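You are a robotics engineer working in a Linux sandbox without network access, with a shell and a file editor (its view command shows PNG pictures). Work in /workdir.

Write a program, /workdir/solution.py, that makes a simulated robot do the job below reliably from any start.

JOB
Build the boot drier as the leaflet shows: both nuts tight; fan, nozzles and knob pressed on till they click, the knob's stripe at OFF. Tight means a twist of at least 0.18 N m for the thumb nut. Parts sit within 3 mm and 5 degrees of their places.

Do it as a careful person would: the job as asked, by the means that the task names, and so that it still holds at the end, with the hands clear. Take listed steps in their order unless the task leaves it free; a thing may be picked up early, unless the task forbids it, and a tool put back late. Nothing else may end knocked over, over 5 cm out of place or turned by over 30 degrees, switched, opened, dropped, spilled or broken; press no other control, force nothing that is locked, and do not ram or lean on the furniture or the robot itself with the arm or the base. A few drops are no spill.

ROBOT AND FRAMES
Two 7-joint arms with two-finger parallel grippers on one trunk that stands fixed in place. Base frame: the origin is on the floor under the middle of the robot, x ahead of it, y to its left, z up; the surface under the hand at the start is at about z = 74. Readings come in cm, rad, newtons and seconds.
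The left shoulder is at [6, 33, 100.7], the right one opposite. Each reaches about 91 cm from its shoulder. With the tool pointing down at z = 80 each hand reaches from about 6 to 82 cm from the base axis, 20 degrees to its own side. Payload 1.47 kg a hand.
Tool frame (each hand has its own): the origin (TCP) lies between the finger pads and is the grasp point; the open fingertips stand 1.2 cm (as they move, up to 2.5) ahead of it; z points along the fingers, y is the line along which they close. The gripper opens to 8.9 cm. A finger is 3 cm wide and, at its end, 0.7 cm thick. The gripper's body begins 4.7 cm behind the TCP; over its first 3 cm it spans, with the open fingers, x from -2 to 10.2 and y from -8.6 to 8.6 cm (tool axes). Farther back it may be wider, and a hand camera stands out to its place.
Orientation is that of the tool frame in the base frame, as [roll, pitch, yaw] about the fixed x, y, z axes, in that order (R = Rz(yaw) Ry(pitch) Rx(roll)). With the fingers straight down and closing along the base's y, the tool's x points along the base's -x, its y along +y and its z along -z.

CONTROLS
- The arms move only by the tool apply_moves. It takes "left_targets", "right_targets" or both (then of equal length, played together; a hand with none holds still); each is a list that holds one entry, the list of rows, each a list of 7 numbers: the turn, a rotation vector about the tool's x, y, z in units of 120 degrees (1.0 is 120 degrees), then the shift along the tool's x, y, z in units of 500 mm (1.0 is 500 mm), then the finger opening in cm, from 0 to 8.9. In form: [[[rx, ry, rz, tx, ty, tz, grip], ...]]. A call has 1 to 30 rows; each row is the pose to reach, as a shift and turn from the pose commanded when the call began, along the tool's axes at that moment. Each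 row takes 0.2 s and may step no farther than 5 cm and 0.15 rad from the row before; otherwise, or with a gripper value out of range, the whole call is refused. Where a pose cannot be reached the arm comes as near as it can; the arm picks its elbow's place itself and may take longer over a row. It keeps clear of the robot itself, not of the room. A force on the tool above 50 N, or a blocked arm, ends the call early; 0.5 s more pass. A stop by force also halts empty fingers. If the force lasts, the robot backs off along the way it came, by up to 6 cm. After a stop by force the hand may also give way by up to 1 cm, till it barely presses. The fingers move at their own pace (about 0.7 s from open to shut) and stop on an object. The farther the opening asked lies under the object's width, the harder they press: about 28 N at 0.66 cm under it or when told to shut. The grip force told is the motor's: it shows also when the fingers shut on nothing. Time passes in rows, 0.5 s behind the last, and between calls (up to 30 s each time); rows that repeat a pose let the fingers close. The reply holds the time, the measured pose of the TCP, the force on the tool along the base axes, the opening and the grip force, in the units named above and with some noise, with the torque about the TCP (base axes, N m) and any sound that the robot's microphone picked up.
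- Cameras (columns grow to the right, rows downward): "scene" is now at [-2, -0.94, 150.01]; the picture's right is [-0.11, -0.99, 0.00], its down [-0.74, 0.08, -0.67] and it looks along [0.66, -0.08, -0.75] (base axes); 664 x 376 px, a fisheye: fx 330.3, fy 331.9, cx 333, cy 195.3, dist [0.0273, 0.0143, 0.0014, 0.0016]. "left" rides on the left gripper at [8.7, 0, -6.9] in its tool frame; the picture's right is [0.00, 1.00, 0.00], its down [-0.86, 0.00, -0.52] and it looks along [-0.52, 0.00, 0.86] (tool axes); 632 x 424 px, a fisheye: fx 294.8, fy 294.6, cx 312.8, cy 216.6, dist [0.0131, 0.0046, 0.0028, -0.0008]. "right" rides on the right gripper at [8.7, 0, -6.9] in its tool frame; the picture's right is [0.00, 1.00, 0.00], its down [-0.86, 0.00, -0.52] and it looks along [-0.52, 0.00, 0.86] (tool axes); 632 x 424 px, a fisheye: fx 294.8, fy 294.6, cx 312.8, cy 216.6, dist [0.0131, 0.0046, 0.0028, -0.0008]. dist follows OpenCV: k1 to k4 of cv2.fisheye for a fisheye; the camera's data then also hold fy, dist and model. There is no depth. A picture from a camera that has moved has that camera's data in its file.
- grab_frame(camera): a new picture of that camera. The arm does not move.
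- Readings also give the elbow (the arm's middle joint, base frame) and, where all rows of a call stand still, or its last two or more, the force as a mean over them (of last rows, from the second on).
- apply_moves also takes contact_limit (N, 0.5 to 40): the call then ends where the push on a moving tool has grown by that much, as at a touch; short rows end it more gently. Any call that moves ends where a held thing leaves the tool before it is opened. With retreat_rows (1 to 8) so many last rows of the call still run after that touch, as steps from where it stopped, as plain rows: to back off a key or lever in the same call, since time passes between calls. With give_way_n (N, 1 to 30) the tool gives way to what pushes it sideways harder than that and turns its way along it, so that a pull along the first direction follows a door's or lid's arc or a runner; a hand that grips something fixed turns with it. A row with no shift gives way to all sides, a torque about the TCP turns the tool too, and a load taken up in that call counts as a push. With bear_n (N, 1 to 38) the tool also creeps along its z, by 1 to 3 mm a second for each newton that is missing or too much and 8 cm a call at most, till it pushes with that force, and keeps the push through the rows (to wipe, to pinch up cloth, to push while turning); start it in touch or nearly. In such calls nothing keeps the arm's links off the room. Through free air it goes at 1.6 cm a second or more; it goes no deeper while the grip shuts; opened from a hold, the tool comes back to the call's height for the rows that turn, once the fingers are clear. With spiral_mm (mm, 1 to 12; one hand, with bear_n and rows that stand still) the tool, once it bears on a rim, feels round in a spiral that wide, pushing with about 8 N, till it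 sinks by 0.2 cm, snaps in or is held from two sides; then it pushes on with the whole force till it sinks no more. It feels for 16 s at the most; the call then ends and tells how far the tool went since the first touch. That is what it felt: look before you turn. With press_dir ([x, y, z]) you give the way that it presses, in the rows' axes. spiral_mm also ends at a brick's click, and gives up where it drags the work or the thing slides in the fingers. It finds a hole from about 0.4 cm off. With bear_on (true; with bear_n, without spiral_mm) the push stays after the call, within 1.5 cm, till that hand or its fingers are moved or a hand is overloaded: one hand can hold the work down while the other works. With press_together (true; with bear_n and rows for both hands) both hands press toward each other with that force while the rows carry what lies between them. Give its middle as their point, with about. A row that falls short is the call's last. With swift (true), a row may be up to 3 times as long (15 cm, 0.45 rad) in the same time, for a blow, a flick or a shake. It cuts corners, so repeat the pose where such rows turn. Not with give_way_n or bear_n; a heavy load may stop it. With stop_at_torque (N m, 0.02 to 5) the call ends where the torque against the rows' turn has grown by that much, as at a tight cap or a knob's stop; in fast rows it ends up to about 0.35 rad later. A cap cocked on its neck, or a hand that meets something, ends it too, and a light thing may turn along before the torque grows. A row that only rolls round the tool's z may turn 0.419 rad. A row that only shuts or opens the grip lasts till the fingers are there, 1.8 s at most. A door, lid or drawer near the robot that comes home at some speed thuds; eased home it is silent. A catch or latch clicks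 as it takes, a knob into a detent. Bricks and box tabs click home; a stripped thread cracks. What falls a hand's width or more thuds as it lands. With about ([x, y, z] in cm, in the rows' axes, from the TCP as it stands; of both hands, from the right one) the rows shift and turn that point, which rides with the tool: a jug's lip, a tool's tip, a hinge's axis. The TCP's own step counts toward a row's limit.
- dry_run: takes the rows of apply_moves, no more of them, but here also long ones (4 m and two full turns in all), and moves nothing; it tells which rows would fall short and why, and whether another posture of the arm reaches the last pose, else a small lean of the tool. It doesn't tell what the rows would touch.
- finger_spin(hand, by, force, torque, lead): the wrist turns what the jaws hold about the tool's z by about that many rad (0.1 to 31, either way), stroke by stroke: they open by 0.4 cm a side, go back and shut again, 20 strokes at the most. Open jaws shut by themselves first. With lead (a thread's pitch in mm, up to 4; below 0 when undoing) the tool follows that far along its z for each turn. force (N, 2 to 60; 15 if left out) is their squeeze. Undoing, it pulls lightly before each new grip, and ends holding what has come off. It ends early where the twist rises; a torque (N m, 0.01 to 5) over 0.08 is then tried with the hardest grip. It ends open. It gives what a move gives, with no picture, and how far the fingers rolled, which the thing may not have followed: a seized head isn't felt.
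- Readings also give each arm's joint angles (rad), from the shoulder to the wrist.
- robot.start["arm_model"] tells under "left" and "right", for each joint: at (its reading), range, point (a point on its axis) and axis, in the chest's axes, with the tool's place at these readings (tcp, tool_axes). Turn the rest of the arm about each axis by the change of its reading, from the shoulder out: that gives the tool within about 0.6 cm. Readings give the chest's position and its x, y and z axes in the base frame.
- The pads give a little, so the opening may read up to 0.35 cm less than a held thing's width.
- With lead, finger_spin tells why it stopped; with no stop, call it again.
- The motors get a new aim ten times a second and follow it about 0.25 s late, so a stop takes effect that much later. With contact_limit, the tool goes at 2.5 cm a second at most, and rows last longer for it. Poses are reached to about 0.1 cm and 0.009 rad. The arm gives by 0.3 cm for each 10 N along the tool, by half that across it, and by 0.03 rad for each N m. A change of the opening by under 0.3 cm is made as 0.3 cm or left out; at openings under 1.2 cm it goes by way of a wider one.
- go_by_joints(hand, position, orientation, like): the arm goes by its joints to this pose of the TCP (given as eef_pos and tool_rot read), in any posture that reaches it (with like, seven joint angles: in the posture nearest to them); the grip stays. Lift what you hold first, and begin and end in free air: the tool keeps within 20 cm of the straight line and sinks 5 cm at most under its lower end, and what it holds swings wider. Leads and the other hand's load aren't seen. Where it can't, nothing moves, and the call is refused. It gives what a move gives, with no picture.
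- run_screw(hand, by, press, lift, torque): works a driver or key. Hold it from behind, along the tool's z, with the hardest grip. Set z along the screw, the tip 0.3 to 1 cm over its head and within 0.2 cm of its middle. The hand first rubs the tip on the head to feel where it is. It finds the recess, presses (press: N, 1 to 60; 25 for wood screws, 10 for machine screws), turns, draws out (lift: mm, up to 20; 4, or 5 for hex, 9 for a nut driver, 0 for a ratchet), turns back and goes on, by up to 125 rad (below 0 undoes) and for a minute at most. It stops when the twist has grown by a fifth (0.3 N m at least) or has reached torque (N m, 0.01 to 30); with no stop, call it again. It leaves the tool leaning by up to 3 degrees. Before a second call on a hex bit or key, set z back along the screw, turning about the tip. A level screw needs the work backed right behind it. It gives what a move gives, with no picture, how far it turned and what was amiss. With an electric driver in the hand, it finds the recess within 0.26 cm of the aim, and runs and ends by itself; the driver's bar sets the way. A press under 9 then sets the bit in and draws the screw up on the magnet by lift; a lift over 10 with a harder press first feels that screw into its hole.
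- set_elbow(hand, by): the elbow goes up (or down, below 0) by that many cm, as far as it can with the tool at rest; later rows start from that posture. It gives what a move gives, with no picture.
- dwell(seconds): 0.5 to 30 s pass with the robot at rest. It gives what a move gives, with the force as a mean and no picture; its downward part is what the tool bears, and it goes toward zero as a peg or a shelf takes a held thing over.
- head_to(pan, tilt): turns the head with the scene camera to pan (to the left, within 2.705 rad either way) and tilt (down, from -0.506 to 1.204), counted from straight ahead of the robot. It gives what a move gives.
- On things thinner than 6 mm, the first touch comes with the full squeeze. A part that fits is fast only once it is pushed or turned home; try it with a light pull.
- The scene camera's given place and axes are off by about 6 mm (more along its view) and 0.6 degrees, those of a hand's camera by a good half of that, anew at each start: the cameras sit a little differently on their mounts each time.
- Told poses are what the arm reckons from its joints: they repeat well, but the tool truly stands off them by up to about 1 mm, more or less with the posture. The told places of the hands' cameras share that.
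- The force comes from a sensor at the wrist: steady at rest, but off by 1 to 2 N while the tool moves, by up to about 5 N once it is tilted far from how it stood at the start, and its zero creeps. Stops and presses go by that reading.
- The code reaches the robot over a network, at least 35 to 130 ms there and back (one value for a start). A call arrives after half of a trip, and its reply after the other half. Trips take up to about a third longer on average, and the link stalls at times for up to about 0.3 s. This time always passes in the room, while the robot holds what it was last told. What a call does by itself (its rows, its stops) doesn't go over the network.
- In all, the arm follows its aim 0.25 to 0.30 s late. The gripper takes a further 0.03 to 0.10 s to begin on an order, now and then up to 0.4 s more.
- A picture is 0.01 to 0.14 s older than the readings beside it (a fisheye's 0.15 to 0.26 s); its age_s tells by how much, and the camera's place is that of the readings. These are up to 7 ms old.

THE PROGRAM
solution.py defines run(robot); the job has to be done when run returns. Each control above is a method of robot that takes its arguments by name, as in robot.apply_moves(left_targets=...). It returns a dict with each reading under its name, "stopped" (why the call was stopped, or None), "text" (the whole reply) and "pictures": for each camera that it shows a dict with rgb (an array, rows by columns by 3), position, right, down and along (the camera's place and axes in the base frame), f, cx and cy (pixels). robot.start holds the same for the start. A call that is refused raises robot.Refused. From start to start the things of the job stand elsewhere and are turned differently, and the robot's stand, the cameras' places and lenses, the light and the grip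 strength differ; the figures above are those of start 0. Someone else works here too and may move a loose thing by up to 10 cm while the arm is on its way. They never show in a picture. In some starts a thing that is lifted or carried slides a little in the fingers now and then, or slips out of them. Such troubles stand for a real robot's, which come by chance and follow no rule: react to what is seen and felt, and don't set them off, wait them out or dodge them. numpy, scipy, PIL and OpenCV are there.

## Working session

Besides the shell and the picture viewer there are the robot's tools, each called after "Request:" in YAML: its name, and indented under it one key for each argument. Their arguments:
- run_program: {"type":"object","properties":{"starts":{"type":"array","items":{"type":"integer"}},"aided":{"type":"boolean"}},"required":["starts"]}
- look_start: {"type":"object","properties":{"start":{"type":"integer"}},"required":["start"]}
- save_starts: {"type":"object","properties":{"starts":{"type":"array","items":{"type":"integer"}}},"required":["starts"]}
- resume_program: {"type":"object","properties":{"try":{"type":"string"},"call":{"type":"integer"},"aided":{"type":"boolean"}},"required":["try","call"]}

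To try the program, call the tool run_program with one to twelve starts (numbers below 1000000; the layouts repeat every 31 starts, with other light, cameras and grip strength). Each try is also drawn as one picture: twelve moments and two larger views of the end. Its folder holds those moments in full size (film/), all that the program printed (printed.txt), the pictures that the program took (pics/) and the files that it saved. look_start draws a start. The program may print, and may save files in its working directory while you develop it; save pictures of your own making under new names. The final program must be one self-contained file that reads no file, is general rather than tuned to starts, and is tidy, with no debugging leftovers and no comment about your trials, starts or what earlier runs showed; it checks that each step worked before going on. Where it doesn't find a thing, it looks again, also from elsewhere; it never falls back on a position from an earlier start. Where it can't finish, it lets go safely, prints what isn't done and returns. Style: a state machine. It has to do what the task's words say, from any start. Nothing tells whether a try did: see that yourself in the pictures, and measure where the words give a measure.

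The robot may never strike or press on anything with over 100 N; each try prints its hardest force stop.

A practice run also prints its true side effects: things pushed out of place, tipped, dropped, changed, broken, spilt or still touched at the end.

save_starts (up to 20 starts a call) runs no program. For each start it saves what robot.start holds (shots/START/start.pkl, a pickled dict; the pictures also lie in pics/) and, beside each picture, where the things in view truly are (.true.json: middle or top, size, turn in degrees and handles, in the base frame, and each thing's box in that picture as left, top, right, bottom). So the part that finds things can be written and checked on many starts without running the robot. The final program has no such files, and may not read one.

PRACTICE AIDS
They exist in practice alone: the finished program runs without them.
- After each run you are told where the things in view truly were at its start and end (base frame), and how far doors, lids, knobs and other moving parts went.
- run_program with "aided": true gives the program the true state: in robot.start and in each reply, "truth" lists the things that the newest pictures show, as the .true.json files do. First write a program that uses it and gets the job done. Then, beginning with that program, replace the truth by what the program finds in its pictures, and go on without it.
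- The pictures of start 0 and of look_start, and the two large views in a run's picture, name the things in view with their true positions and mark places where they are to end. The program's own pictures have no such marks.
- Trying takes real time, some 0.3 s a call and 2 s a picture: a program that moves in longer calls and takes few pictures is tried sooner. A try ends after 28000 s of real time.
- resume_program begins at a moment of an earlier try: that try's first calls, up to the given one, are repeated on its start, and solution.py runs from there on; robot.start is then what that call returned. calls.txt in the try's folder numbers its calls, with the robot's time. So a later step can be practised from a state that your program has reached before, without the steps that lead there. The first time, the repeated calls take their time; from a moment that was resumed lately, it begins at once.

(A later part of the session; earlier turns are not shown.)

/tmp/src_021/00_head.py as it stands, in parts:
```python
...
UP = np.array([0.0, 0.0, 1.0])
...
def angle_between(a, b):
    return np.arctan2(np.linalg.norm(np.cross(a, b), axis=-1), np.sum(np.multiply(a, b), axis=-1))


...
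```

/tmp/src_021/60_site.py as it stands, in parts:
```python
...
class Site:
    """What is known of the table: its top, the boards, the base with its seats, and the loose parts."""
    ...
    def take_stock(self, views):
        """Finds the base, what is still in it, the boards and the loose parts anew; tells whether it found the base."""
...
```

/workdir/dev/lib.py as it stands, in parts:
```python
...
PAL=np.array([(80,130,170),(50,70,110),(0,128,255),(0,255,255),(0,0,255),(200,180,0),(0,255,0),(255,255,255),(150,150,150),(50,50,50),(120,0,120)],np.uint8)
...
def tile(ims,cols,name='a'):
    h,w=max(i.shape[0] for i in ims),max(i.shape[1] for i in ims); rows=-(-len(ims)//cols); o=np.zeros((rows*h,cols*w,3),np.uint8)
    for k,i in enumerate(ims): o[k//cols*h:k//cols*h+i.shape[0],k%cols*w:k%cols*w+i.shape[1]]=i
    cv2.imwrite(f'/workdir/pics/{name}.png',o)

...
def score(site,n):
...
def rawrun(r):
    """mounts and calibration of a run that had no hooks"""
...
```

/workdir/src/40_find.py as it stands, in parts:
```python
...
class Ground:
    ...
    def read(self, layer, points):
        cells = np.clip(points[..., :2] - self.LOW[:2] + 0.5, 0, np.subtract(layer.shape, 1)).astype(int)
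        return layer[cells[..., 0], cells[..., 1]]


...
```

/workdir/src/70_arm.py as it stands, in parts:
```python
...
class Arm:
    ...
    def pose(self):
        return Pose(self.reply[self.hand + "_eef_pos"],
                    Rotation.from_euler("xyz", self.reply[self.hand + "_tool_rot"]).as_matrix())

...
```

```bash
cd /workdir; cat src/00_head.py src/15_parts.py src/55_holds.py
```

```text
"""Builds the boot drier: fan, filters, cover, nuts, knob, long tubes, short tubes, nozzles.

Lengths are in cm, angles in rad, forces in N. Every part is found in the hand cameras' pictures by
fitting its shape, and every step is a state that checks its own result before the next one begins.
"""
import collections
import functools
import itertools
import operator

import cv2
import numpy as np
from scipy import ndimage
from scipy.spatial.transform import Rotation

UP = np.array([0.0, 0.0, 1.0])
HANDS = ("left", "right")
CHANCE = np.random.default_rng(1)


# ---------------------------------------------------------------- geometry

def unit(v):
    v = np.asarray(v, float)
    return v / (np.linalg.norm(v, axis=-1, keepdims=True) + 1e-12)


def turn(vector):
    vector = np.array(vector, float)
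    return Rotation.from_rotvec(vector.reshape(-1, 3)).as_matrix().reshape(vector.shape + (3,))


def turn_vector(R):
    return Rotation.from_matrix(np.array(R).reshape(-1, 3, 3)).as_rotvec().reshape(R.shape[:-1])


def turn_onto(a, b):
    """The smallest turn that takes direction a to direction b."""
    axis = np.cross(a, b) + 1e-7 * np.cross(a, [0.6, 0.7, 0.39])
    return turn(unit(axis * 1e6) * angle_between(a, b)[..., None])


def angle_between(a, b):
    return np.arctan2(np.linalg.norm(np.cross(a, b), axis=-1), np.sum(np.multiply(a, b), axis=-1))


class Pose:
    """A place and three axes, or an array of them; poses chain with @."""

    def __init__(self, p=(0, 0, 0), R=np.eye(3)):
        p, R = np.array(p, float), np.array(R, float)
        many = np.broadcast_shapes(p.shape[:-1], R.shape[:-2])
        self.p, self.R = np.broadcast_to(p, many + (3,)), np.broadcast_to(R, many + (3, 3))

    def __matmul__(self, other):
        return Pose((self.R @ other.p[..., None])[..., 0] + self.p, self.R @ other.R)

    def __getitem__(self, index):
        return Pose(self.p[index], self.R[index])

    def __len__(self):
        return len(self.p)

    def flat(self):
        return Pose(self.p.reshape(-1, 3), self.R.reshape(-1, 3, 3))

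    def inverse(self):
        return Pose(-(self.p[..., None, :] @ self.R)[..., 0, :], np.swapaxes(self.R, -1, -2))

    def out(self, points):
        points = np.asarray(points, float)
        return points @ np.swapaxes(self.R, -1, -2) + (self.p if points.ndim == 1 else self.p[..., None, :])

    def into(self, points):
        return (np.asarray(points, float) - self.p) @ self.R

    def shifted(self, shift):
        return Pose(self.p + shift, self.R)

    def backed(self, distance):
        return self.shifted(-np.asarray(distance)[..., None] * self.z)

    @property
    def z(self):
        return self.R[..., 2]

    @property
    def yaw(self):
        return np.arctan2(self.R[..., 1, 0], self.R[..., 0, 0])


def level(p, yaw=0.0):
    return Pose(p, turn(np.multiply.outer(yaw, UP)))


def joined(poses):
    poses = [pose.flat() for pose in poses]
    return Pose(np.concatenate([pose.p for pose in poses]), np.concatenate([pose.R for pose in poses]))


def circle(n):
    return np.arange(n) * 2 * np.pi / n


# ---------------------------------------------------------------- the parts
# The base's x runs along its length and its y away from the timer panel; a part's z points up as it is built in.

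TABLE = 74.0
LEVELS = TABLE + np.array([0.0, 0.9, 1.7])
RIM, DECK = 5.6, 6.05
STUDS = [(-9.8, 0.0), (9.8, 0.0)]
SLOTS = [-6.2, 6.2]
TIMER = (7.0, -10.2)
BACK_SOCKETS = [(-5.0, 4.2), (5.0, 4.2)]
FRONT_SOCKETS = [(-5.0, -4.2), (5.0, -4.2)]
LENGTH = {"long tube": 15.2, "short tube": 10.2}
SPIGOT = 1.2


def tube_shape(paint, length):
    return Shape(turned=[(paint, 0, 0, [(1.27, 0), (1.39, 0.3), (1.39, length - SPIGOT)]),
                         (DARK, 0, 0, [(1.0, length - SPIGOT), (1.0, length)])], pitch=0.25)


def cover_solids(z):
    sockets = BACK_SOCKETS + FRONT_SOCKETS
    return ([(DARK, 0, 0, 11.5, 7.5, z, z + 0.45), (DARK, 0, 0, 2.1, 0.65, z + 0.45, z + 2.55)],
            [(DARK, *at, [(1.78, z + 0.45), (1.78, z + 2.9)]) for at in sockets],
            [(*at, 1.41, z + 2.9, 1) for at in sockets] + [(*at, 0.39, z + 0.45, 1) for at in STUDS])


def base_shape(covered):
    boxes = [(TEAL, 0, -10, 11.5, 2.5, 0, 3.85)]
    turned = [(GREY, *TIMER, [(0.26, 3.85), (0.26, 4.9)])] + [(GREY, *at, [(0.28, RIM), (0.28, 7.6)]) for at in STUDS]
    if covered:
        lid = cover_solids(RIM)
        return Shape(boxes + [(WHITE, 0, 0, 11.5, 7.5, 0, RIM)] + lid[0], turned + lid[1], lid[2], pitch=0.35)
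    boxes += [(WHITE, 0, 0, 11.5, 7.5, 0, 0.9)]
    for side in (-1, 1):
        boxes += [(WHITE, 0, side * 7.3, 11.5, 0.2, 0, RIM), (WHITE, side * 11.3, 0, 0.2, 7.5, 0, RIM)]
    boxes += [(WHITE, x + d, y, 0.17, 0.5, 0.9, 4.5) for x in SLOTS for d in (-0.92, 0.92) for y in (-6.7, 6.7)]
    turned += [(GREY, 0, 0, [(2.0, 0.9), (2.0, 1.78)]), (GREY, 0, 0, [(0.26, 1.78), (0.26, 2.55)])]
    return Shape(boxes, turned + [(WHITE, *at, [(0.8, 0.9), (0.8, RIM)]) for at in STUDS], pitch=0.4)


SHAPES = {
    "base": base_shape(False),
    "covered base": base_shape(True),
    "cover": Shape(*cover_solids(0), pitch=0.35),
    "fan": Shape(turned=[(ORANGE, 0, 0, [(3.8, 0), (3.8, 0.22)]), (ORANGE, 0, 0, [(0.89, 0.22), (0.89, 3.4)])],
                 rings=[(0, 0, 0.28, 3.4, 1)], vague=[(ORANGE, 0, 0, [(3.75, 0.3), (3.65, 1.8)])], pitch=0.2),
    "filter": Shape([(GREEN, 0, 0, 0.7, 7.05, 0, 4.45)] + [(DARK, x, 0, 0.01, 5.85, 0.73, 3.73) for x in (-0.7, 0.7)],
                    pitch=0.25),
    "nut": Shape(turned=[(BRASS, 0, 0, [(0.7, 0), (0.7, 0.5)]), (BRASS, 0, 0, [(1.27, 0.5), (1.27, 1.5)])],
                 rings=[(0, 0, 0.29, 1.5, 1), (0, 0, 0.29, 0, -1)], pitch=0.15),
    "knob": Shape([(WHITE, -0.61, 0, 0.67, 0.17, 1.9, 2.01)], [(DARK, 0, 0, [(1.38, 0), (1.28, 2.0)])], pitch=0.15),
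    "stripe": Shape([(WHITE, -0.63, 0, 0.67, 0.16, 1.97, 2.01)], pitch=0.06),
    "long tube": tube_shape(TEAL, LENGTH["long tube"]),
    "short tube": tube_shape(WHITE, LENGTH["short tube"]),
    "nozzle": Shape(turned=[(ORANGE, 0, 0, [(1.6, 0), (1.6, 1.2), (1.8, 1.8), (1.8, 3.83), (1.4, 4.52), (0.7, 4.8)])],
                    rings=[(0, 0, 1.07, 0, -1)], pitch=0.2),
    "tube board": Shape([(WOOD, 0, 0, 16, 12, 0, 0.9), (WOOD, 8.3, 4, 6.8, 7, 0.9, 2.7)],
                        rings=[(x, y, 1.45, 2.7, 1) for x in (4.5, 11.5) for y in (0.5, 7.5)], pitch=0.5),
    "cover board": Shape([(WOOD, 0, 0, 16, 13, 0, 0.9)] + [(WOOD, 7.5, y, 6.5, 0.45, 0.9, 1.7) for y in (-7.3, 7.3)]
                         + [(WOOD, x + d, 4, 0.15, 3, 0.9, 1.9) for x in (-5, -11.5) for d in (-0.9, 0.9)], pitch=0.5),
}
BASES = ("base", "covered base")
BOARDS = {"tube board": 0, "cover board": 57}  # about how far to the left of the tube board each one lies


# ---------------------------------------------------------------- ways to hold the parts

DOWN = turn([0, np.pi, 0])  # the tool's axes with the fingers straight down
PLAY = 1.2  # how much wider than a part the fingers open for it
NUT, NUT_GRIP = 2.54, 0.55 + tip_ahead(2.54)  # a nut's width, and the height of the TCP over a nut that is turned
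END_ON = {"nozzle": (45, 60), **dict.fromkeys(LENGTH, (-30, -15, 0))}  # tilts that show a held part's end to the camera
BACK = 5.5  # how far the fingers stand back from a part before and after holding it


@functools.lru_cache(maxsize=None)
def gripper_balls(opening):
    """Balls (x, y, z, radius) that enclose fingers, body, camera and wrist with some margin."""
    finger = [(x, y, 0, 0.12) for x in np.linspace(-1.5, 1.5, 5) for y in (0, 0.76)]
    finger += [(x, 0.38 + 0.04 * k, -0.5 - 0.7 * k, 0.5 + 0.05 * k) for x in (-1.1, -0.4, 0.4, 1.1) for k in range(6)]
    finger += [(x, 0.8, z, 1.15) for x in (-0.7, 0.7) for z in (-5, -6.5)]
    finger += [(0, 1.9, -5.1, 1.3), (0, 1.9, -6.6, 1.3), (0, 3.4, -6.6, 1.5), (0, 3.4, -7.8, 1.5)]
    finger = np.add(finger, (0, opening / 2, tip_ahead(opening), 0))
    body = [(0, y, -7, 3.3) for y in (-3.2, 0, 3.2)] + [(0, y, z, 4.8) for y in (-2, 2) for z in (-11, -14)]
    body += [(-4.6, 0, -10, 2.8), (6.3, 0, -10, 2.4), (9, 0, -8, 2.8)] + [(0, 0, z, 5.3) for z in (-19, -24, -29)]
    return np.vstack([finger, finger * (1, -1, 1, 1), body])


# The tool's pose in the part's frame, the part's width there and the opening of the fingers before and after.
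Hold = collections.namedtuple("Hold", "cost tool width opening")


def pinches(cost, width, point, tilts, depth, frame=UPRIGHT):
    """Holds that close along the frame's y on a point that the tips pass by depth, tilted by so many degrees."""
    point = point * UP if np.isscalar(point) else point
    tools = [Pose(point, frame @ turn([0, tilt, 0]) @ DOWN) for tilt in np.radians(tilts)]
    return [Hold(cost, tool.backed(tip_ahead(width) - depth), width, width + PLAY) for tool in tools]


def plain_holds(kind):
    any_tilt, slight = range(-165, 181, 15), (0, -12, 12, -24, 24)
    across, lengthwise, both_ways = turn(np.pi / 2 * UP), np.roll(np.eye(3), 1, axis=0), turn(np.outer(circle(2), UP))
    if kind == "nozzle":
        ways = [(0, 2.8, any_tilt, 1.2), (0.4, 2.8, any_tilt, 0.7), (0.6, 2.8, (-135, -60, -45, 45, 60, 135), 0.25),
                (2.5, 1.9, (-105, -90, -75, 75, 90, 105), 0.4)]
        sides = [pinches(cost + 1.2 * (tilt in END_ON[kind]), 3.6, height, [tilt], depth)
                 for cost, height, tilts, depth in ways for tilt in tilts]
        ends = [pinches(2 - depth, 4.8, 2.4, [0], depth, lengthwise @ way) for way in both_ways for depth in (1.1, 0.6)]
        return sum(sides + ends, [])
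    if kind in LENGTH:
        ways = [(0, LENGTH[kind] - 3, 1.5), (0.6, LENGTH[kind] - 3, 0.4), (0.6, LENGTH[kind] / 2 + 0.5, 0.8)]
        return [hold for (cost, height, depth), tilt in itertools.product(ways, any_tilt)
                for hold in pinches(cost + 0.8 * (tilt in END_ON[kind]), 2.78, height, [tilt], depth)]
    if kind == "fan":
        hub = pinches(0, 1.78, 2.7, [0], 0.7) + pinches(0.6, 1.78, 3, slight[1:], 0.35)
        return hub + pinches(3, 7.3, 1.2, any_tilt, 0.6)
    if kind == "nut":
        return pinches(0, NUT, 1.0, any_tilt, 0.45) + pinches(1.5, NUT, 1.0, any_tilt, 0.2)
    if kind == "knob":
        return [hold for way in turn(np.outer(circle(18), UP)) for hold in pinches(0, 2.68, 1.3, any_tilt, 0.4, way)]
    if kind == "filter":
        faces = [pinches(abs(y) * 0.6, 1.4, (0, y, 3.5), range(-60, 61, 15), 0.7, across) for y in (0, -3.5, 3.5)]
        edges = [pinches(2 - 2 * bite + abs(tilt), 4.45, (0, y, 2.225), [np.degrees(tilt)],
                         (bite - 1.5 * abs(np.sin(tilt))) / np.cos(tilt), lengthwise)
                 for y, bite, tilt in itertools.product((-4.5, 4.5), (0.45, 0.2), np.radians(range(-45, 46, 15)))]
        return sum(faces + edges, [])
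    if kind == "base":
        return [hold for side, way in itertools.product((-1, 1), both_ways) for hold in
                pinches(0, 0.4, (0, 7.3 * side, 4.9), slight, 0.6, way)
                + pinches(0.5, 0.4, (11.3 * side, -4, 4.9), slight, 0.6, across @ way)]
    handle = 1.6 + RIM * (kind in BASES)
    return [hold for way in both_ways for hold in pinches(0, 1.3, handle, [0], 0.8, way)
            + pinches(0.5, 1.3, handle, slight[1:], 0.35, way) + pinches(1.5, 4.2, handle, slight, 0.35, across @ way)]


@functools.lru_cache(maxsize=None)
def holds_of(kind, cramped=False):
    """The ways to hold a part; for a cramped place also those at the pads' sides and with the fingers barely open."""
    offsets = (0, -0.6, 0.6, -1.1, 1.1)[:5 if cramped else 3 if kind in ("nut", "knob") else 1]
    changes = list(itertools.product(offsets, (0, 0.6)[:1 + cramped]))
    holds = [Hold(cost + 2 * abs(offset) + 2 * less, tool @ Pose((offset, 0, 0)), width, opening - less)
             for cost, tool, width, opening in plain_holds(kind) for offset, less in changes]
    return [hold for hold in holds if (SHAPES[kind].distance(hold.tool.out(gripper_balls(hold.opening)[:, :3]))
                                       > gripper_balls(hold.opening)[:, 3] - 0.1).all()]


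def twins_of(kind):
    """The moves that leave a part as it was."""
    if kind == "filter":
        return Pose(SHAPES[kind].middle, turn(np.pi * np.eye(4, 3, -1))) @ Pose(-SHAPES[kind].middle)
    return level(0 * UP, circle(1 if kind in (*BASES, "knob") else 2 if kind == "cover" else 24))
```

```bash
cd /workdir; cat src/40_find.py; cat /tmp/c.py
```

```text
# ---------------------------------------------------------------- finding things

UPRIGHT, ON_SIDE, ON_END, UPSIDE_DOWN = turn([[0, 0, 0], [0, np.pi / 2, 0], [np.pi / 2, 0, 0], [np.pi, 0, 0]])
ROUND_RESTS = [UPRIGHT, ON_SIDE, UPSIDE_DOWN]
TUMBLES = Rotation.from_euler("yz", [(np.arccos(0.95 - k / 10), 2.4 * k) for k in range(20)]).as_matrix()

# The paints that each kind shows, large and plain kinds first, and the ways it can rest on a level top.
COLOURS = {"base": [TEAL, WHITE], "covered base": [TEAL, WHITE, DARK], "cover": [DARK], "long tube": [TEAL, DARK],
           "fan": [ORANGE], "filter": [GREEN, DARK], "nozzle": [ORANGE], "short tube": [WHITE, DARK], "nut": [BRASS],
           "knob": [DARK]}
RESTS = {**dict.fromkeys(COLOURS, ROUND_RESTS), **dict.fromkeys([*BASES, "cover"], [UPRIGHT]),
         "filter": [UPRIGHT, ON_SIDE, ON_END]}


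def swollen(mask, by):
    return cv2.dilate(np.uint8(mask), cv2.getStructuringElement(cv2.MORPH_ELLIPSE, (2 * by + 1,) * 2)) > 0


def lattice(low, high, pitch):
    return np.stack(np.meshgrid(*[np.arange(a, b + 1e-6, pitch) for a, b in zip(low, high)], indexing="ij"), -1)


def flipped(thing, R=UPSIDE_DOWN):
    return thing.at(thing.pose @ Pose(thing.shape.middle, R) @ Pose(-thing.shape.middle))


def alike(a, b, within=0.6):
    """Whether two things of a kind lie the same way in the same place."""
    same_end = a.kind == "filter" or a.pose.z @ b.pose.z > 0.9
    return same_end and max(a.distance(b.skin).max(), b.distance(a.skin).max()) < within


def overlap(a, b):
    """Whether two things are of a kind and take up much the same room."""
    return a.kind == b.kind and np.mean(b.distance(a.skin) < 0.3) > 0.25


def best_views(views, thing, others=(), n=6):
    """The views that show most of the thing, near and unhidden."""
    points = thing.pose.out(thing.shape.probes[0][:40] + thing.shape.middle)
    worth = [view.shows(points, others).mean() / np.linalg.norm(view.camera.p - thing.middle) for view in views]
    return [views[k] for k in np.argsort(worth)[::-1][:n] if worth[k] > 0.3 * max(worth)]


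def settle(thing):
    """Lays a thing that seems to rest on a level top exactly onto it; tells whether it did."""
    up = thing.pose.R[2]
    for rest in RESTS[thing.kind]:
        if thing.kind == "filter":
            wanted = rest[2] * (1 if rest[2] @ up > 0 else -1)
        else:
            wanted = unit(up * [1, 1, 0] + 1e-9) if rest is ON_SIDE else rest[2]
        if angle_between(up, wanted) < 0.015 + 0.16 / thing.shape.radius:
            R = thing.pose.R @ turn_onto(wanted, up)
            pose = Pose(thing.middle - R @ thing.shape.middle, R)
            gaps = LEVELS[:1 if thing.kind in BASES else 3] - pose.out(thing.shape.points)[:, 2].min()
            gap = gaps[np.abs(gaps).argmin()]
            if abs(gap) < 0.35 or thing.kind in BASES:
                thing.pose = pose.shifted(gap * UP)
                return True
    return False


def turn_to_stripe(views, knob):
    """Turns the knob about its axis till its stripe runs along the thin light streak on its top."""
    angles, lanes = circle(180), lattice((-1.0, -0.4, 2), (-0.2, 0.4, 2), 0.4).reshape(-1, 3)
    streaks = knob.pose.out(level(0 * UP, angles).out(lanes))
    facing = [view for view in views if unit(view.camera.p - knob.middle) @ knob.pose.z > 0.25]
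    if facing:
        light = sum(sample(np.log(view.smooth[..., 1] + 10), view.pixels(streaks)) for view in facing)
        ridge = ndimage.gaussian_filter1d(light @ np.where(lanes[:, 1] ** 2 < 0.01, 2, -1), 3, mode="wrap")
        stripe = Thing("stripe", knob.pose @ level(0 * UP, angles[ridge.argmax()]))
        fit(facing, stripe, [0.1, 0.1, 0.003, 0.003, 0.003, 0.1], (), (2, 1.5, 1.5, 1, 1, 0.7), knob.pose.R)
        knob.pose = knob.pose @ level(0 * UP, (knob.pose.inverse() @ stripe.pose).yaw)


class Ground:
    """The table's top as a map of 1 cm cells: where it is, and how high the unknown things on it may stand."""

    LOW = np.array([10.0, -90.0, TABLE])
    CELLS = lattice(LOW, (120, 90, TABLE), 1.0)[:, :, 0]

    def __init__(self, wood):
        parts, _ = ndimage.label(ndimage.binary_opening(wood, iterations=2))
        large = (parts > 0) & (np.bincount(parts.flat)[parts] > 200)
        outline = cv2.convexHull(np.argwhere(large).astype(np.int32)[:, ::-1])
        self.bare, self.top = wood, cv2.fillConvexPoly(np.zeros(wood.shape, np.uint8), outline, 1) > 0
        self.inland = ndimage.distance_transform_edt(np.pad(self.top, 1))[1:-1, 1:-1]
        self.height = np.full(wood.shape, TABLE)

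    def note_clutter(self, strange):
        """Takes the wide patches of what isn't table or part for things that rise steeply from their rims."""
        strange = strange & np.maximum.accumulate(self.inland > 1, axis=0)
        wide = ndimage.binary_dilation(ndimage.distance_transform_edt(strange) > 3.5, iterations=12, mask=strange)
        depth = ndimage.distance_transform_edt(ndimage.binary_dilation(wide))
        self.height = TABLE + np.where(depth > 0, np.minimum(2 + 1.8 * depth, 30), 0)

    def read(self, layer, points):
        cells = np.clip(points[..., :2] - self.LOW[:2] + 0.5, 0, np.subtract(layer.shape, 1)).astype(int)
        return layer[cells[..., 0], cells[..., 1]]


# A thing that may be there: its worth is the trust in its edges and its place times the likeness of its paints.
Find = collections.namedtuple("Find", "worth trust thing")
WORTH = operator.attrgetter("worth")


class Search:
    """Finds things by their paints in several views. What is accounted for is painted out, so it isn't found again."""

    def __init__(self, views, hints=(), ghosts=(), ground=None):
        self.views, self.maps, self.known = views, [view.paints.copy() for view in views], []
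        self.hints, self.ghosts = hints, ghosts  # things that were seen before, and those of them that weren't there
        for view, paints in zip(views, self.maps):
            rows, columns = np.ogrid[:paints.shape[0], :paints.shape[1]]
            paints[np.hypot(columns - view.centre[0], rows - view.centre[1]) > 1.05 * view.focal[0]] = NONE
            paints[[0, -1]] = paints[:, [0, -1]] = NONE
            for thing in view.blinds:
                self.paint_out(view, paints, thing, 7)
        self.wood = self.counts(Ground.CELLS)[..., [WOOD, PALE]].sum(-1)
        self.ground = ground or Ground(self.wood > 0.55)

    def ignore_clutter(self):
        """Once base and cover are accounted for, what else is wide is no part: the floor, the leaflet, a cloth."""
        clear = np.min([thing.distance(Ground.CELLS) for thing in self.known if thing.kind not in BOARDS], 0) > 3
        self.ground.note_clutter((self.wood < 0.2) & clear & (self.counts(Ground.CELLS)[..., ORANGE] < 0.5))
        for view, paints in zip(self.views, self.maps):
            for group, widest in (([WHITE, GREY], 150), ([DARK], 100), ([BRASS], 30)):
                _, blobs, sizes, _ = cv2.connectedComponentsWithStats(np.uint8(np.isin(paints, group)))
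                wide = sizes[:, cv2.CC_STAT_AREA] * ((view.camera.p[2] - TABLE) / view.focal[0]) ** 2 > widest
                paints[wide[blobs] & (blobs > 0)] = NONE

    @staticmethod
    def paint_out(view, paints, thing, margin=3):
        window, canvas = view.drawn(thing, margin)
        for paint in {paint for paint, _ in thing.shape.pieces}:
            paints[window][swollen(canvas == paint, margin) & ACCOUNTS_FOR[paint, paints[window]]] = NONE

    def likeness(self, thing):
        """How well the thing's paints fill its outlines in the views and end there; less if it is sunk in or afloat."""
        gain, area = 0.0, 1.0
        for view, paints in zip(self.views, self.maps):
            window, canvas = view.drawn(thing, 8)
            inside, seen = canvas != WOOD, paints[window]
            beyond = seen[swollen(inside, 7) & ~swollen(inside, 1)]
            gain += np.maximum(LIKE[canvas[inside], seen[inside]], -0.3).sum()
            area += np.where(seen[inside] == NONE, 0.4, 1).sum() + np.isin(beyond, COLOURS[thing.kind]).sum()
        skin = thing.skin
        raised = skin + np.maximum(TABLE + 0.45 - skin[:, 2:], 0) * UP
        gaps = np.min([skin[:, 2] - TABLE] + [other.distance(raised) for other in self.known], 0)
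        borne = gaps.min() < 1 or skin[:, 2].min() < LEVELS[-1] + 0.3
        return max(gain, 0) / area * np.mean(gaps > -0.3) * (1 if borne else 0.5)

    def accept(self, thing):
        self.known.append(thing)
        for view, paints in zip(self.views, self.maps) if thing.kind not in BOARDS else ():
            self.paint_out(view, paints, thing)

    def counts(self, points):
        """For each point, the share of the views that show each paint there."""
        points = points.astype(np.float32)
        seen = np.stack([paints.take(view.cells(points)) for view, paints in zip(self.views, self.maps)])
        counts = np.stack([(seen == paint).sum(0, np.uint8) for paint in range(NONE)], -1)
        return counts / (counts.sum(-1, keepdims=True, dtype=np.float32) + 1)

    def seeds(self, kind, n, near):
        """Places where the views agree on a spot of one of the kind's paints, n at most for each."""
        size = {"cover": 4, "base": 2, "covered base": 2, "fan": 1.3}.get(kind, 0.6)
        corners = self.ground.CELLS[self.ground.top]
        if near:
            corners = np.r_[near.middle[:2], TABLE] + np.outer((-1, 1), 1 - UP) * (11 + near.shape.radius)
        grid = lattice(corners.min(0) + (-2, 0, 0.8), corners.max(0) + (0, 0, 4 if size > 1.5 else 16), 1.0)
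        counts, found = self.counts(grid), []
        cluttered = swollen(np.maximum.accumulate(self.ground.height) > TABLE, 1)
        taken = self.ground.read(cluttered | ~swollen(self.ground.top, 1), grid)
        taken |= np.hypot(grid[..., 0] - 6, np.abs(grid[..., 1]) - 33) > 86
        for thing in self.known:
            close = np.abs(grid - thing.middle).max(-1) < thing.shape.radius
            taken[close] |= thing.distance(grid[close]) < 0.3 * (thing.kind not in BOARDS)
        for paint in COLOURS[kind][:1 + (kind == "short tube")]:
            votes = np.maximum(counts @ LIKE[paint, :NONE], 0) ** 2
            spot, around = (ndimage.gaussian_filter(votes, (blur, blur, 0.5)) for blur in (size, 4 * size))
            votes = spot - 0.8 * around
            votes[taken] = 0
            least = max(0.02, 0.15 * votes.max())
            for _ in range(n):
                if votes.max() > least:
                    found.append(grid[np.unravel_index(votes.argmax(), votes.shape)])
                    away = np.linalg.norm((grid - found[-1])[..., :2], axis=-1)
                    votes[away < max(2.5, 0.5 * SHAPES[kind].radius)] = 0
        return found

    def guesses(self, kind, seed):
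        """Poses near the seed that suit the paints: the best for each way of resting, and the best of any tilt."""
        shape, flat = SHAPES[kind], len(RESTS[kind]) == 1
        points, weights = shape.probes
        pitch, reach = np.clip(shape.radius / 11, 0.3, 0.8), 1.7 * shape.radius + 2
        low = np.array([seed[0] - reach, seed[1] - reach, TABLE - 1.5])
        high = np.array([seed[0] + reach, seed[1] + reach, seed[2] + (8 if flat else reach)])
        grid = lattice(low, high, pitch)
        votes = self.counts(grid) @ np.max([LIKE[COLOURS[kind][0]], *np.minimum(LIKE[COLOURS[kind]], 0.7)], 0)[:NONE]
        votes[grid[..., 2] < TABLE - 0.8] = -0.5

        def worth(poses):
            cells = np.clip((poses.out(points) - low) / pitch + 0.5, 0, np.subtract(votes.shape[:3], 1)).astype(int)
            found = votes[cells[..., 0], cells[..., 1], cells[..., 2]]
            return np.maximum(found, np.where(weights > 0, -1, 0)) @ weights

        found = []
        for rest in RESTS[kind] + [None] * (not flat):
            if rest is None:
                R = turn(CHANCE.normal(size=(1200, 3)) * 3)
            else:
                R = level(0 * UP, CHANCE.uniform(0, 7, 1200)).R @ rest
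            places = seed - np.einsum("nij,nj->ni", R, CHANCE.choice(shape.skin, 1200) - shape.middle)
            places += CHANCE.normal(size=(1200, 3)) / 2
            if rest is not None:
                lowest = ((shape.points - shape.middle) @ rest[2]).min()
                places[:, 2] = CHANCE.choice(LEVELS[:1 if kind in BASES else 3], 1200) - lowest
            poses = Pose(places, R)
            for step in (0.3, 0.2, 0.12, 0.08, 0.05, 0.03):
                poses = poses[np.argsort(-worth(poses))[:15].repeat(20)]
                shift, spin = CHANCE.normal(size=(2, 300, 3)) * step * (np.arange(300) % 20 > 0)[:, None]
                if rest is not None:
                    shift, spin = shift * (1 - UP), spin * UP
                poses = Pose(poses.p + shift * shape.radius * 0.6, turn(spin) @ poses.R)
            thing = Thing(kind, poses[worth(poses).argmax()] @ Pose(-shape.middle))
            if kind in BASES:
                return [flipped(thing, turn(yaw * UP)) for yaw in circle(4)]
            ways = [thing, flipped(thing)] if RESTS[kind] is ROUND_RESTS else [thing]
            lifts = [0] if rest is None else LEVELS - thing.skin[:, 2].min()
            found += [way.at(way.pose.shifted(lift * UP)) for way in ways for lift in lifts]
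        return found

    def refined(self, thing, tilt):
        """The thing fitted to its edges with so much freedom to tilt, as a Find."""
        thing = thing.at(thing.pose)
        views = best_views(self.views, thing, self.known)
        wide = (6, 4) if thing.shape.radius > 10 else ()
        if thing.kind == "knob":
            fit(views, thing, [1, 1, 2 * tilt, tilt, tilt, 0.25], self.known, (3, 2))
            turn_to_stripe(views, thing)
        support = fit(views, thing, [1, 1, 2 * tilt, tilt, tilt, 0.25], self.known, wide + (3, 2, 1.5, 1, 0.7))
        trust = np.interp(support, (0.2, 0.42, 0.8), (0, 0.65, 0.9))
        trust *= 1 + settle(thing) * (0.1 if thing.pose.z[2] > 0.9 else 0.05)
        trust *= 1 if self.ground.read(self.ground.top, thing.middle) else 0.5
        trust *= 1.3 if any(overlap(thing, hint) for hint in self.hints) else 1
        trust *= not any(overlap(thing, ghost) for ghost in self.ghosts)
        return Find(trust * self.likeness(thing), trust, thing)

    def find(self, kind, n, near=None):
        """Up to n more things of a kind, on the whole table or near to where one was."""
        seeds = self.seeds(kind, 2, near) + [near.middle] if near else self.seeds(kind, n + 3, None)
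        guesses = [guess for seed in seeds for guess in self.guesses(kind, seed)]
        guesses += [hint for hint in self.hints if hint.kind == kind] + ([flipped(near)] if near else [])
        guesses = sorted([Find(self.likeness(guess), 1, guess) for guess in guesses], key=WORTH)
        found, fitted, tried = [], [], []
        while len(found) < n and (guesses or fitted):
            while guesses and guesses[-1].worth > max([0.12] + [0.8 * find.worth for find in fitted]):
                thing = guesses.pop().thing
                if not any(alike(thing, other) for other in tried):
                    tried.append(thing)
                    fitted += [self.refined(thing, 1e-3)] + [self.refined(thing, 0.25)] * (kind not in BASES)
            if max(map(WORTH, fitted), default=0) < 0.15:
                break
            if near and near.shape.radius < 3.5:
                fitted += [self.refined(flipped(max(fitted, key=WORTH).thing, R), 0.25) for R in TUMBLES]
            found.append(max(fitted, key=WORTH).thing)
            self.accept(found[-1])
            if len(found) < n:
                guesses, fitted = (self.rest_of(finds, found[-1]) for finds in (guesses, fitted))
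        return found

    def rest_of(self, finds, taken):
        """The finds that are left when a thing is taken, at their new worth."""
        left = []
        for worth, trust, thing in finds:
            if worth > 0.1 and not overlap(thing, taken):
                near = np.linalg.norm(thing.middle - taken.middle) < 12
                left.append(Find(trust * self.likeness(thing) if near else worth, trust, thing))
        return sorted(left, key=WORTH)

    def find_boards(self):
        """The two boards that the parts come on: oblongs of darker wood, about square to the table."""
        plane, slopes = lattice(Ground.LOW + 0.9 * UP, (120, 90, TABLE + 0.9), 0.5)[:, :, 0], []
        for view, paints in zip(self.views, self.maps):
            cells = view.cells(plane)
            light = np.ma.array(np.log(view.smooth[..., 0].take(cells) + 2), mask=paints.take(cells) > PALE)
            slopes.append(np.ma.stack([np.ma.diff(light, axis=axis, append=0) for axis in (0, 1)]))
        slopes = np.ma.stack(slopes).mean(0).filled(0).clip(-0.1, 0.1)
        dip = ndimage.gaussian_filter(sum(np.diff(slopes[axis], axis=axis, prepend=0) for axis in (0, 1)), 1)
        yaws, patch, votes = np.linspace(-0.2, 0.2, 11), lattice((-21, -21, 0.5), (21, 21, 0.5), 0.5)[:, :, 0], []
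        for kind in BOARDS:
            masks = [np.float64(Thing(kind, level(0 * UP, yaw)).distance(patch) < 0) for yaw in yaws]
            votes.append(np.stack([cv2.filter2D(dip, -1, mask) for mask in masks], -1))
        pairs = votes[0].max(2) + np.roll(ndimage.maximum_filter(votes[1].max(2), 21), -2 * BOARDS["cover board"], 1)
        first, found = plane[np.unravel_index(pairs.argmax(), pairs.shape)], []
        for (kind, y), own in zip(BOARDS.items(), votes):
            astray = np.linalg.norm(plane - first - (0, y, 0), axis=2)[..., None] + 15 * np.abs(yaws)
            *cell, k = np.unravel_index((own * np.maximum(1 - astray / 10, 0)).argmax(), own.shape)
            found.append(Thing(kind, level(plane[tuple(cell)] - 0.9 * UP, yaws[k])))
            views = best_views(self.views, found[-1], self.known, 4)
            fit(views, found[-1], [1, 1, 1e-3, 1e-4, 1e-4, 0.05], self.known, (5, 3, 2, 1))
        self.known += found
        return found
exec(open('/workdir/dev/lib.py').read())
for a in sys.argv[1:]:
    n,k=map(int,a.split(':'))
    r,names,view=rawrun(f'021_start{n}')
    calls=[int(l.split()[0]) for l in open(r+'/calls.txt') if 'grab_frame' in l]
    i=calls.index(k); site=Site()
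    V=[view(x) for x in names[i:i+12]]
    if k>10: site.base=Thing('covered base',Pose()); [setattr(s,'base',site.base) for s in site.seats]; [setattr(s,'filled',s.kind in('fan','filter','cover')) for s in site.seats]
    site.take_stock(V)
    T={t['name']:t for t in pickle.load(open(f'/workdir/shots/{n%31}/all.pkl','rb'))}
    print(a,[(b.kind,b.middle.round(1).tolist(),round(float(np.degrees(b.pose.yaw)),1),T.get(b.kind,{}).get('centre'),T.get(b.kind,{}).get('yaw')) for b in site.boards],score(site,n) if k<10 else '',flush=True)
```

```bash
cd /workdir; cat > /tmp/a.py <<'E'
exec(open('/workdir/dev/lib.py').read())
r,names,view=rawrun('024_start76')
print(len(names)); print(' '.join(names))
t=time.time()
site=Site(); site.take_stock([view(x) for x in names[:12]])
print(time.time()-t)
for th in [site.base]+site.boards+site.loose: print(th.kind, th.middle, np.degrees(angle_between(th.pose.z,UP)).round())
print(score(site,76))
E
python3 /tmp/a.py
```

```text
212
004_left 006_left 008_left 011_left 013_left 016_left 019_right 022_right 024_right 026_right 029_right 031_right 035_left 037_left 040_left 042_left 044_left 047_left 050_right 053_right 055_right 057_right 060_right 062_right 066_left 068_left 074_right 083_right 086_right 096_right 101_left 103_left 106_left 108_left 113_left 121_left 123_left 129_left 131_left 136_left 139_left 146_left 149_left 157_left 159_left 166_left 170_left 172_left 175_left 179_left 187_left 189_left 196_left 199_left 201_left 203_left 205_left 207_left 209_left 214_right 216_right 218_right 220_right 222_right 224_right 227_right 229_right 232_left 234_left 236_left 238_left 241_left 243_left 246_right 248_right 250_right 252_right 254_right 256_right 260_left 262_left 264_left 266_left 268_left 270_left 273_right 275_right 277_right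 280_right 282_right 284_right 288_left 290_left 292_left 294_left 296_left 298_left 301_right 303_right 305_right 307_right 309_right 312_right 315_right 319_right 324_left 328_left 332_left 336_left 339_left 344_left 352_left 360_left 362_left 364_left 366_left 369_left 371_left 374_right 376_right 378_right 380_right 382_right 384_right 387_right 390_right 395_left 400_left 403_left 407_left 409_left 411_left 413_left 415_left 417_left 420_right 422_right 424_right 426_right 428_right 430_right 433_right 436_right 440_left 442_left 444_left 446_left 448_left 450_left 453_right 455_right 457_right 459_right 461_right 464_right 466_right 469_right 474_left 476_left 478_left 480_left 482_left 484_left 487_right 489_right 491_right 493_right 495_right 497_right 500_right 503_right 508_left 513_left 516_left 518_left 520_left 522_left 524_left 526_left 528_left 532_right 534_right 536_right 538_right 540_right 542_right 545_left 547_left 549_left 551_left 553_left 556_left 559_right 561_right 563_right 565_right 567_right 569_right 571_right 575_right 580_left 582_left 584_left 586_left 588_left 590_left 593_right 595_right 597_right 599_right 601_right 603_right
14.868292331695557
base [ 0.  -2.5  3.8] 0.0
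n=0 worst 0.00 base at [ 0.  -2.5  3.8] err 91.84 tilt 0 vs 0
```

```bash
cd /workdir; cat > /tmp/a.py <<'E'
exec(open('/workdir/dev/lib.py').read())
r,names,view=rawrun('024_start76')
V=[view(x) for x in names[:12]]
tile([cv2.resize(v.rgb[...,::-1],None,fx=.67,fy=.67) for v in V],3,'a')
tile([cv2.resize(PAL[v.paints],None,fx=.67,fy=.67,interpolation=cv2.INTER_NEAREST) for v in V],3,'b')
site=Site(); print(site.take_stock([view(x) for x in names[12:24]]))
for th in [site.base]+site.boards+site.loose: print(th.kind, th.middle, np.degrees(angle_between(th.pose.z,UP)).round())
print(score(site,76))
E
python3 /tmp/a.py; cat src/20_view.py
```

```text
False
base [ 0.  -2.5  3.8] 0.0
n=0 worst 0.00 base at [ 0.  -2.5  3.8] err 91.84 tilt 0 vs 0
# ---------------------------------------------------------------- pictures

# log(R/G) and log(B/G) of each paint, from glare to shade, in a light that gives the table's wood WOOD_TINT.
WOOD_TINT = np.array([0.306, -0.422])
TINTS = {WOOD: [(0.31, -0.44), (0.33, -0.52)], PALE: [(0.2, -0.25), (0.24, -0.31)],
         ORANGE: [(0.54, -0.45), (0.58, -0.8), (0.66, -1.2), (0.78, -1.7), (0.9, -2.4)],
         BRASS: [(0.08, -0.6), (0.22, -0.88), (0.28, -1.25), (0.3, -1.8)], TEAL: [(-0.33, -0.05), (-0.7, -0.02)],
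         GREEN: [(-0.3, -0.32), (-0.6, -0.55)], GREY: [(0.0, 0.0), (0.06, -0.13)]}


def paint_tables():
    """The paint of each tint, how well a pixel's paint speaks for a surface's, and which pixels a surface may give."""
    grid = np.stack(np.meshgrid(*[np.arange(-128, 128) / 50] * 2, indexing="ij"), -1)
    gaps = [np.min([np.linalg.norm((grid - tint) * [2, 1], axis=-1) for tint in tints], 0) for tints in TINTS.values()]
    like = np.eye(len(PAINTS), dtype=np.float32)
    like[:, [WOOD, PALE]] = -1
    like[WHITE, [WOOD, PALE]] = -0.6, 0.25
    like[DARK, PALE] = 0
    like[[ORANGE, BRASS], GLOW] = 0.8
    like[TEAL, [GREEN, GREY, DARK]] = 0.7, 0.2, 0.4
    like[WHITE:NONE, WHITE:NONE] = [[1, 0.7, 0], [0.7, 1, 0.7], [-0.3, 0.7, 1]]
    like[[WOOD, NONE]] = 0
    accounts = like > 0.3
    accounts[NONE] = accounts[:, [GREY, DARK]] = accounts[[GREEN, ORANGE], BRASS] = accounts[DARK, WHITE] = True
    return np.uint8(np.where(np.min(gaps, 0) < 1.1, np.take(list(TINTS), np.argmin(gaps, 0)), NONE)), like, accounts


PAINT_OF_TINT, LIKE, ACCOUNTS_FOR = paint_tables()


class View:
    """One picture of a hand camera. mount is the camera's pose on the tool, wood the table's colour in it."""

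    def __init__(self, picture, tool, opening, mount, wood):
        self.tool, self.camera = tool, tool @ mount
        self.focal = np.array([picture["f"], picture["fy"]])
        self.centre = np.array([picture["cx"], picture["cy"]])
        self.lens = np.r_[picture["dist"][::-1], 1.0]
        self.rgb = picture["rgb"]
        self.size = np.array(self.rgb.shape[1::-1])
        self.blinds = [Thing("gripper", tool, gripper_shape(round(opening * 5) / 5))]
        soft = cv2.GaussianBlur(self.rgb.astype(np.float32), (0, 0), 0.8)
        shade = np.log((soft + 2) / np.float32(wood))
        tint = np.clip((shade[..., ::2] - shade[..., 1:2] + WOOD_TINT) * 50 + 128.5, 0, 255).astype(np.uint8)
        self.paints = PAINT_OF_TINT[tint[..., 0], tint[..., 1]]
        clipped = (soft[..., 0] > 243) & np.isin(self.paints, (WOOD, PALE, BRASS))
        self.paints[clipped] = np.where(shade[clipped, 2] - shade[clipped, 1] < -0.17, GLOW, PALE)
        grey, light = self.paints == GREY, shade[..., 1]
        self.paints[grey & (light > 0.15)] = WHITE
        self.paints[(grey & (light < -0.3)) | (shade.max(2) < -1.7)] = DARK

    def smooth(self):
        return cv2.GaussianBlur(self.rgb.astype(np.float32), (0, 0), 0.6)

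    def pixels(self, points):
        q = self.camera.into(points)
        r = np.sqrt(q[..., 0] ** 2 + q[..., 1] ** 2) + 1e-9
        t = np.minimum(np.arctan2(r, q[..., 2]), 1.6)
        return self.centre + q[..., :2] * self.focal * (t * np.polyval(self.lens, t * t) / r)[..., None]

    def cells(self, points):
        """The flat index of the pixel of each point; points outside of the picture get a border pixel."""
        uv = np.clip(self.pixels(points) + 0.5, 0, self.size - 1).astype(np.int32)
        return uv[..., 1] * self.size[0] + uv[..., 0]

    def drawn(self, thing, border):
        """A window of the picture around the thing, and in it the thing's paints on a ground of WOOD."""
        eye, outlines = thing.pose.into(self.camera.p), []
        for paint, points in sorted(thing.shape.pieces, key=lambda piece: -np.linalg.norm(piece[1].mean(0) - eye)):
            uv = self.pixels(thing.pose.out(points))
            uv = uv[(np.abs(uv - self.size / 2) < self.size / 2 + 40).all(1)]
            if len(uv):
                outlines.append((paint, cv2.convexHull(np.int32(16 * uv))))
        corners = np.concatenate([outline[:, 0] // 16 for _, outline in outlines] or [[(0, 0)]])
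        low = np.clip(corners.min(0) - border, 0, self.size - 1)
        high = np.clip(corners.max(0) + border, low + 1, self.size)
        canvas = np.full((high - low)[::-1], WOOD, np.uint8)
        for paint, outline in outlines:
            cv2.fillConvexPoly(canvas, np.int32(outline - 16 * low), paint, shift=4)
        return np.s_[low[1]:high[1], low[0]:high[0]], canvas

    def shows(self, points, others=(), grow=0.15):
        """Which points lie in the picture, hidden neither by the gripper nor by the other things."""
        uv = self.pixels(points)
        seen = ((uv > 6) & (uv < self.size - 7)).all(1)
        seen &= np.linalg.norm((uv - self.centre) / self.focal, axis=1) < 1.03
        for thing in [*self.blinds, *others]:
            seen[seen] = ~thing.hides(points[seen], self.camera.p, grow)
        return seen


def sample(image, uv, how=cv2.INTER_LINEAR):
    """The image at an (n, m) table of pixel places."""
    uv = uv.astype(np.float32)
    return cv2.remap(image, uv[..., 0], uv[..., 1], how, borderMode=cv2.BORDER_REPLICATE)
```

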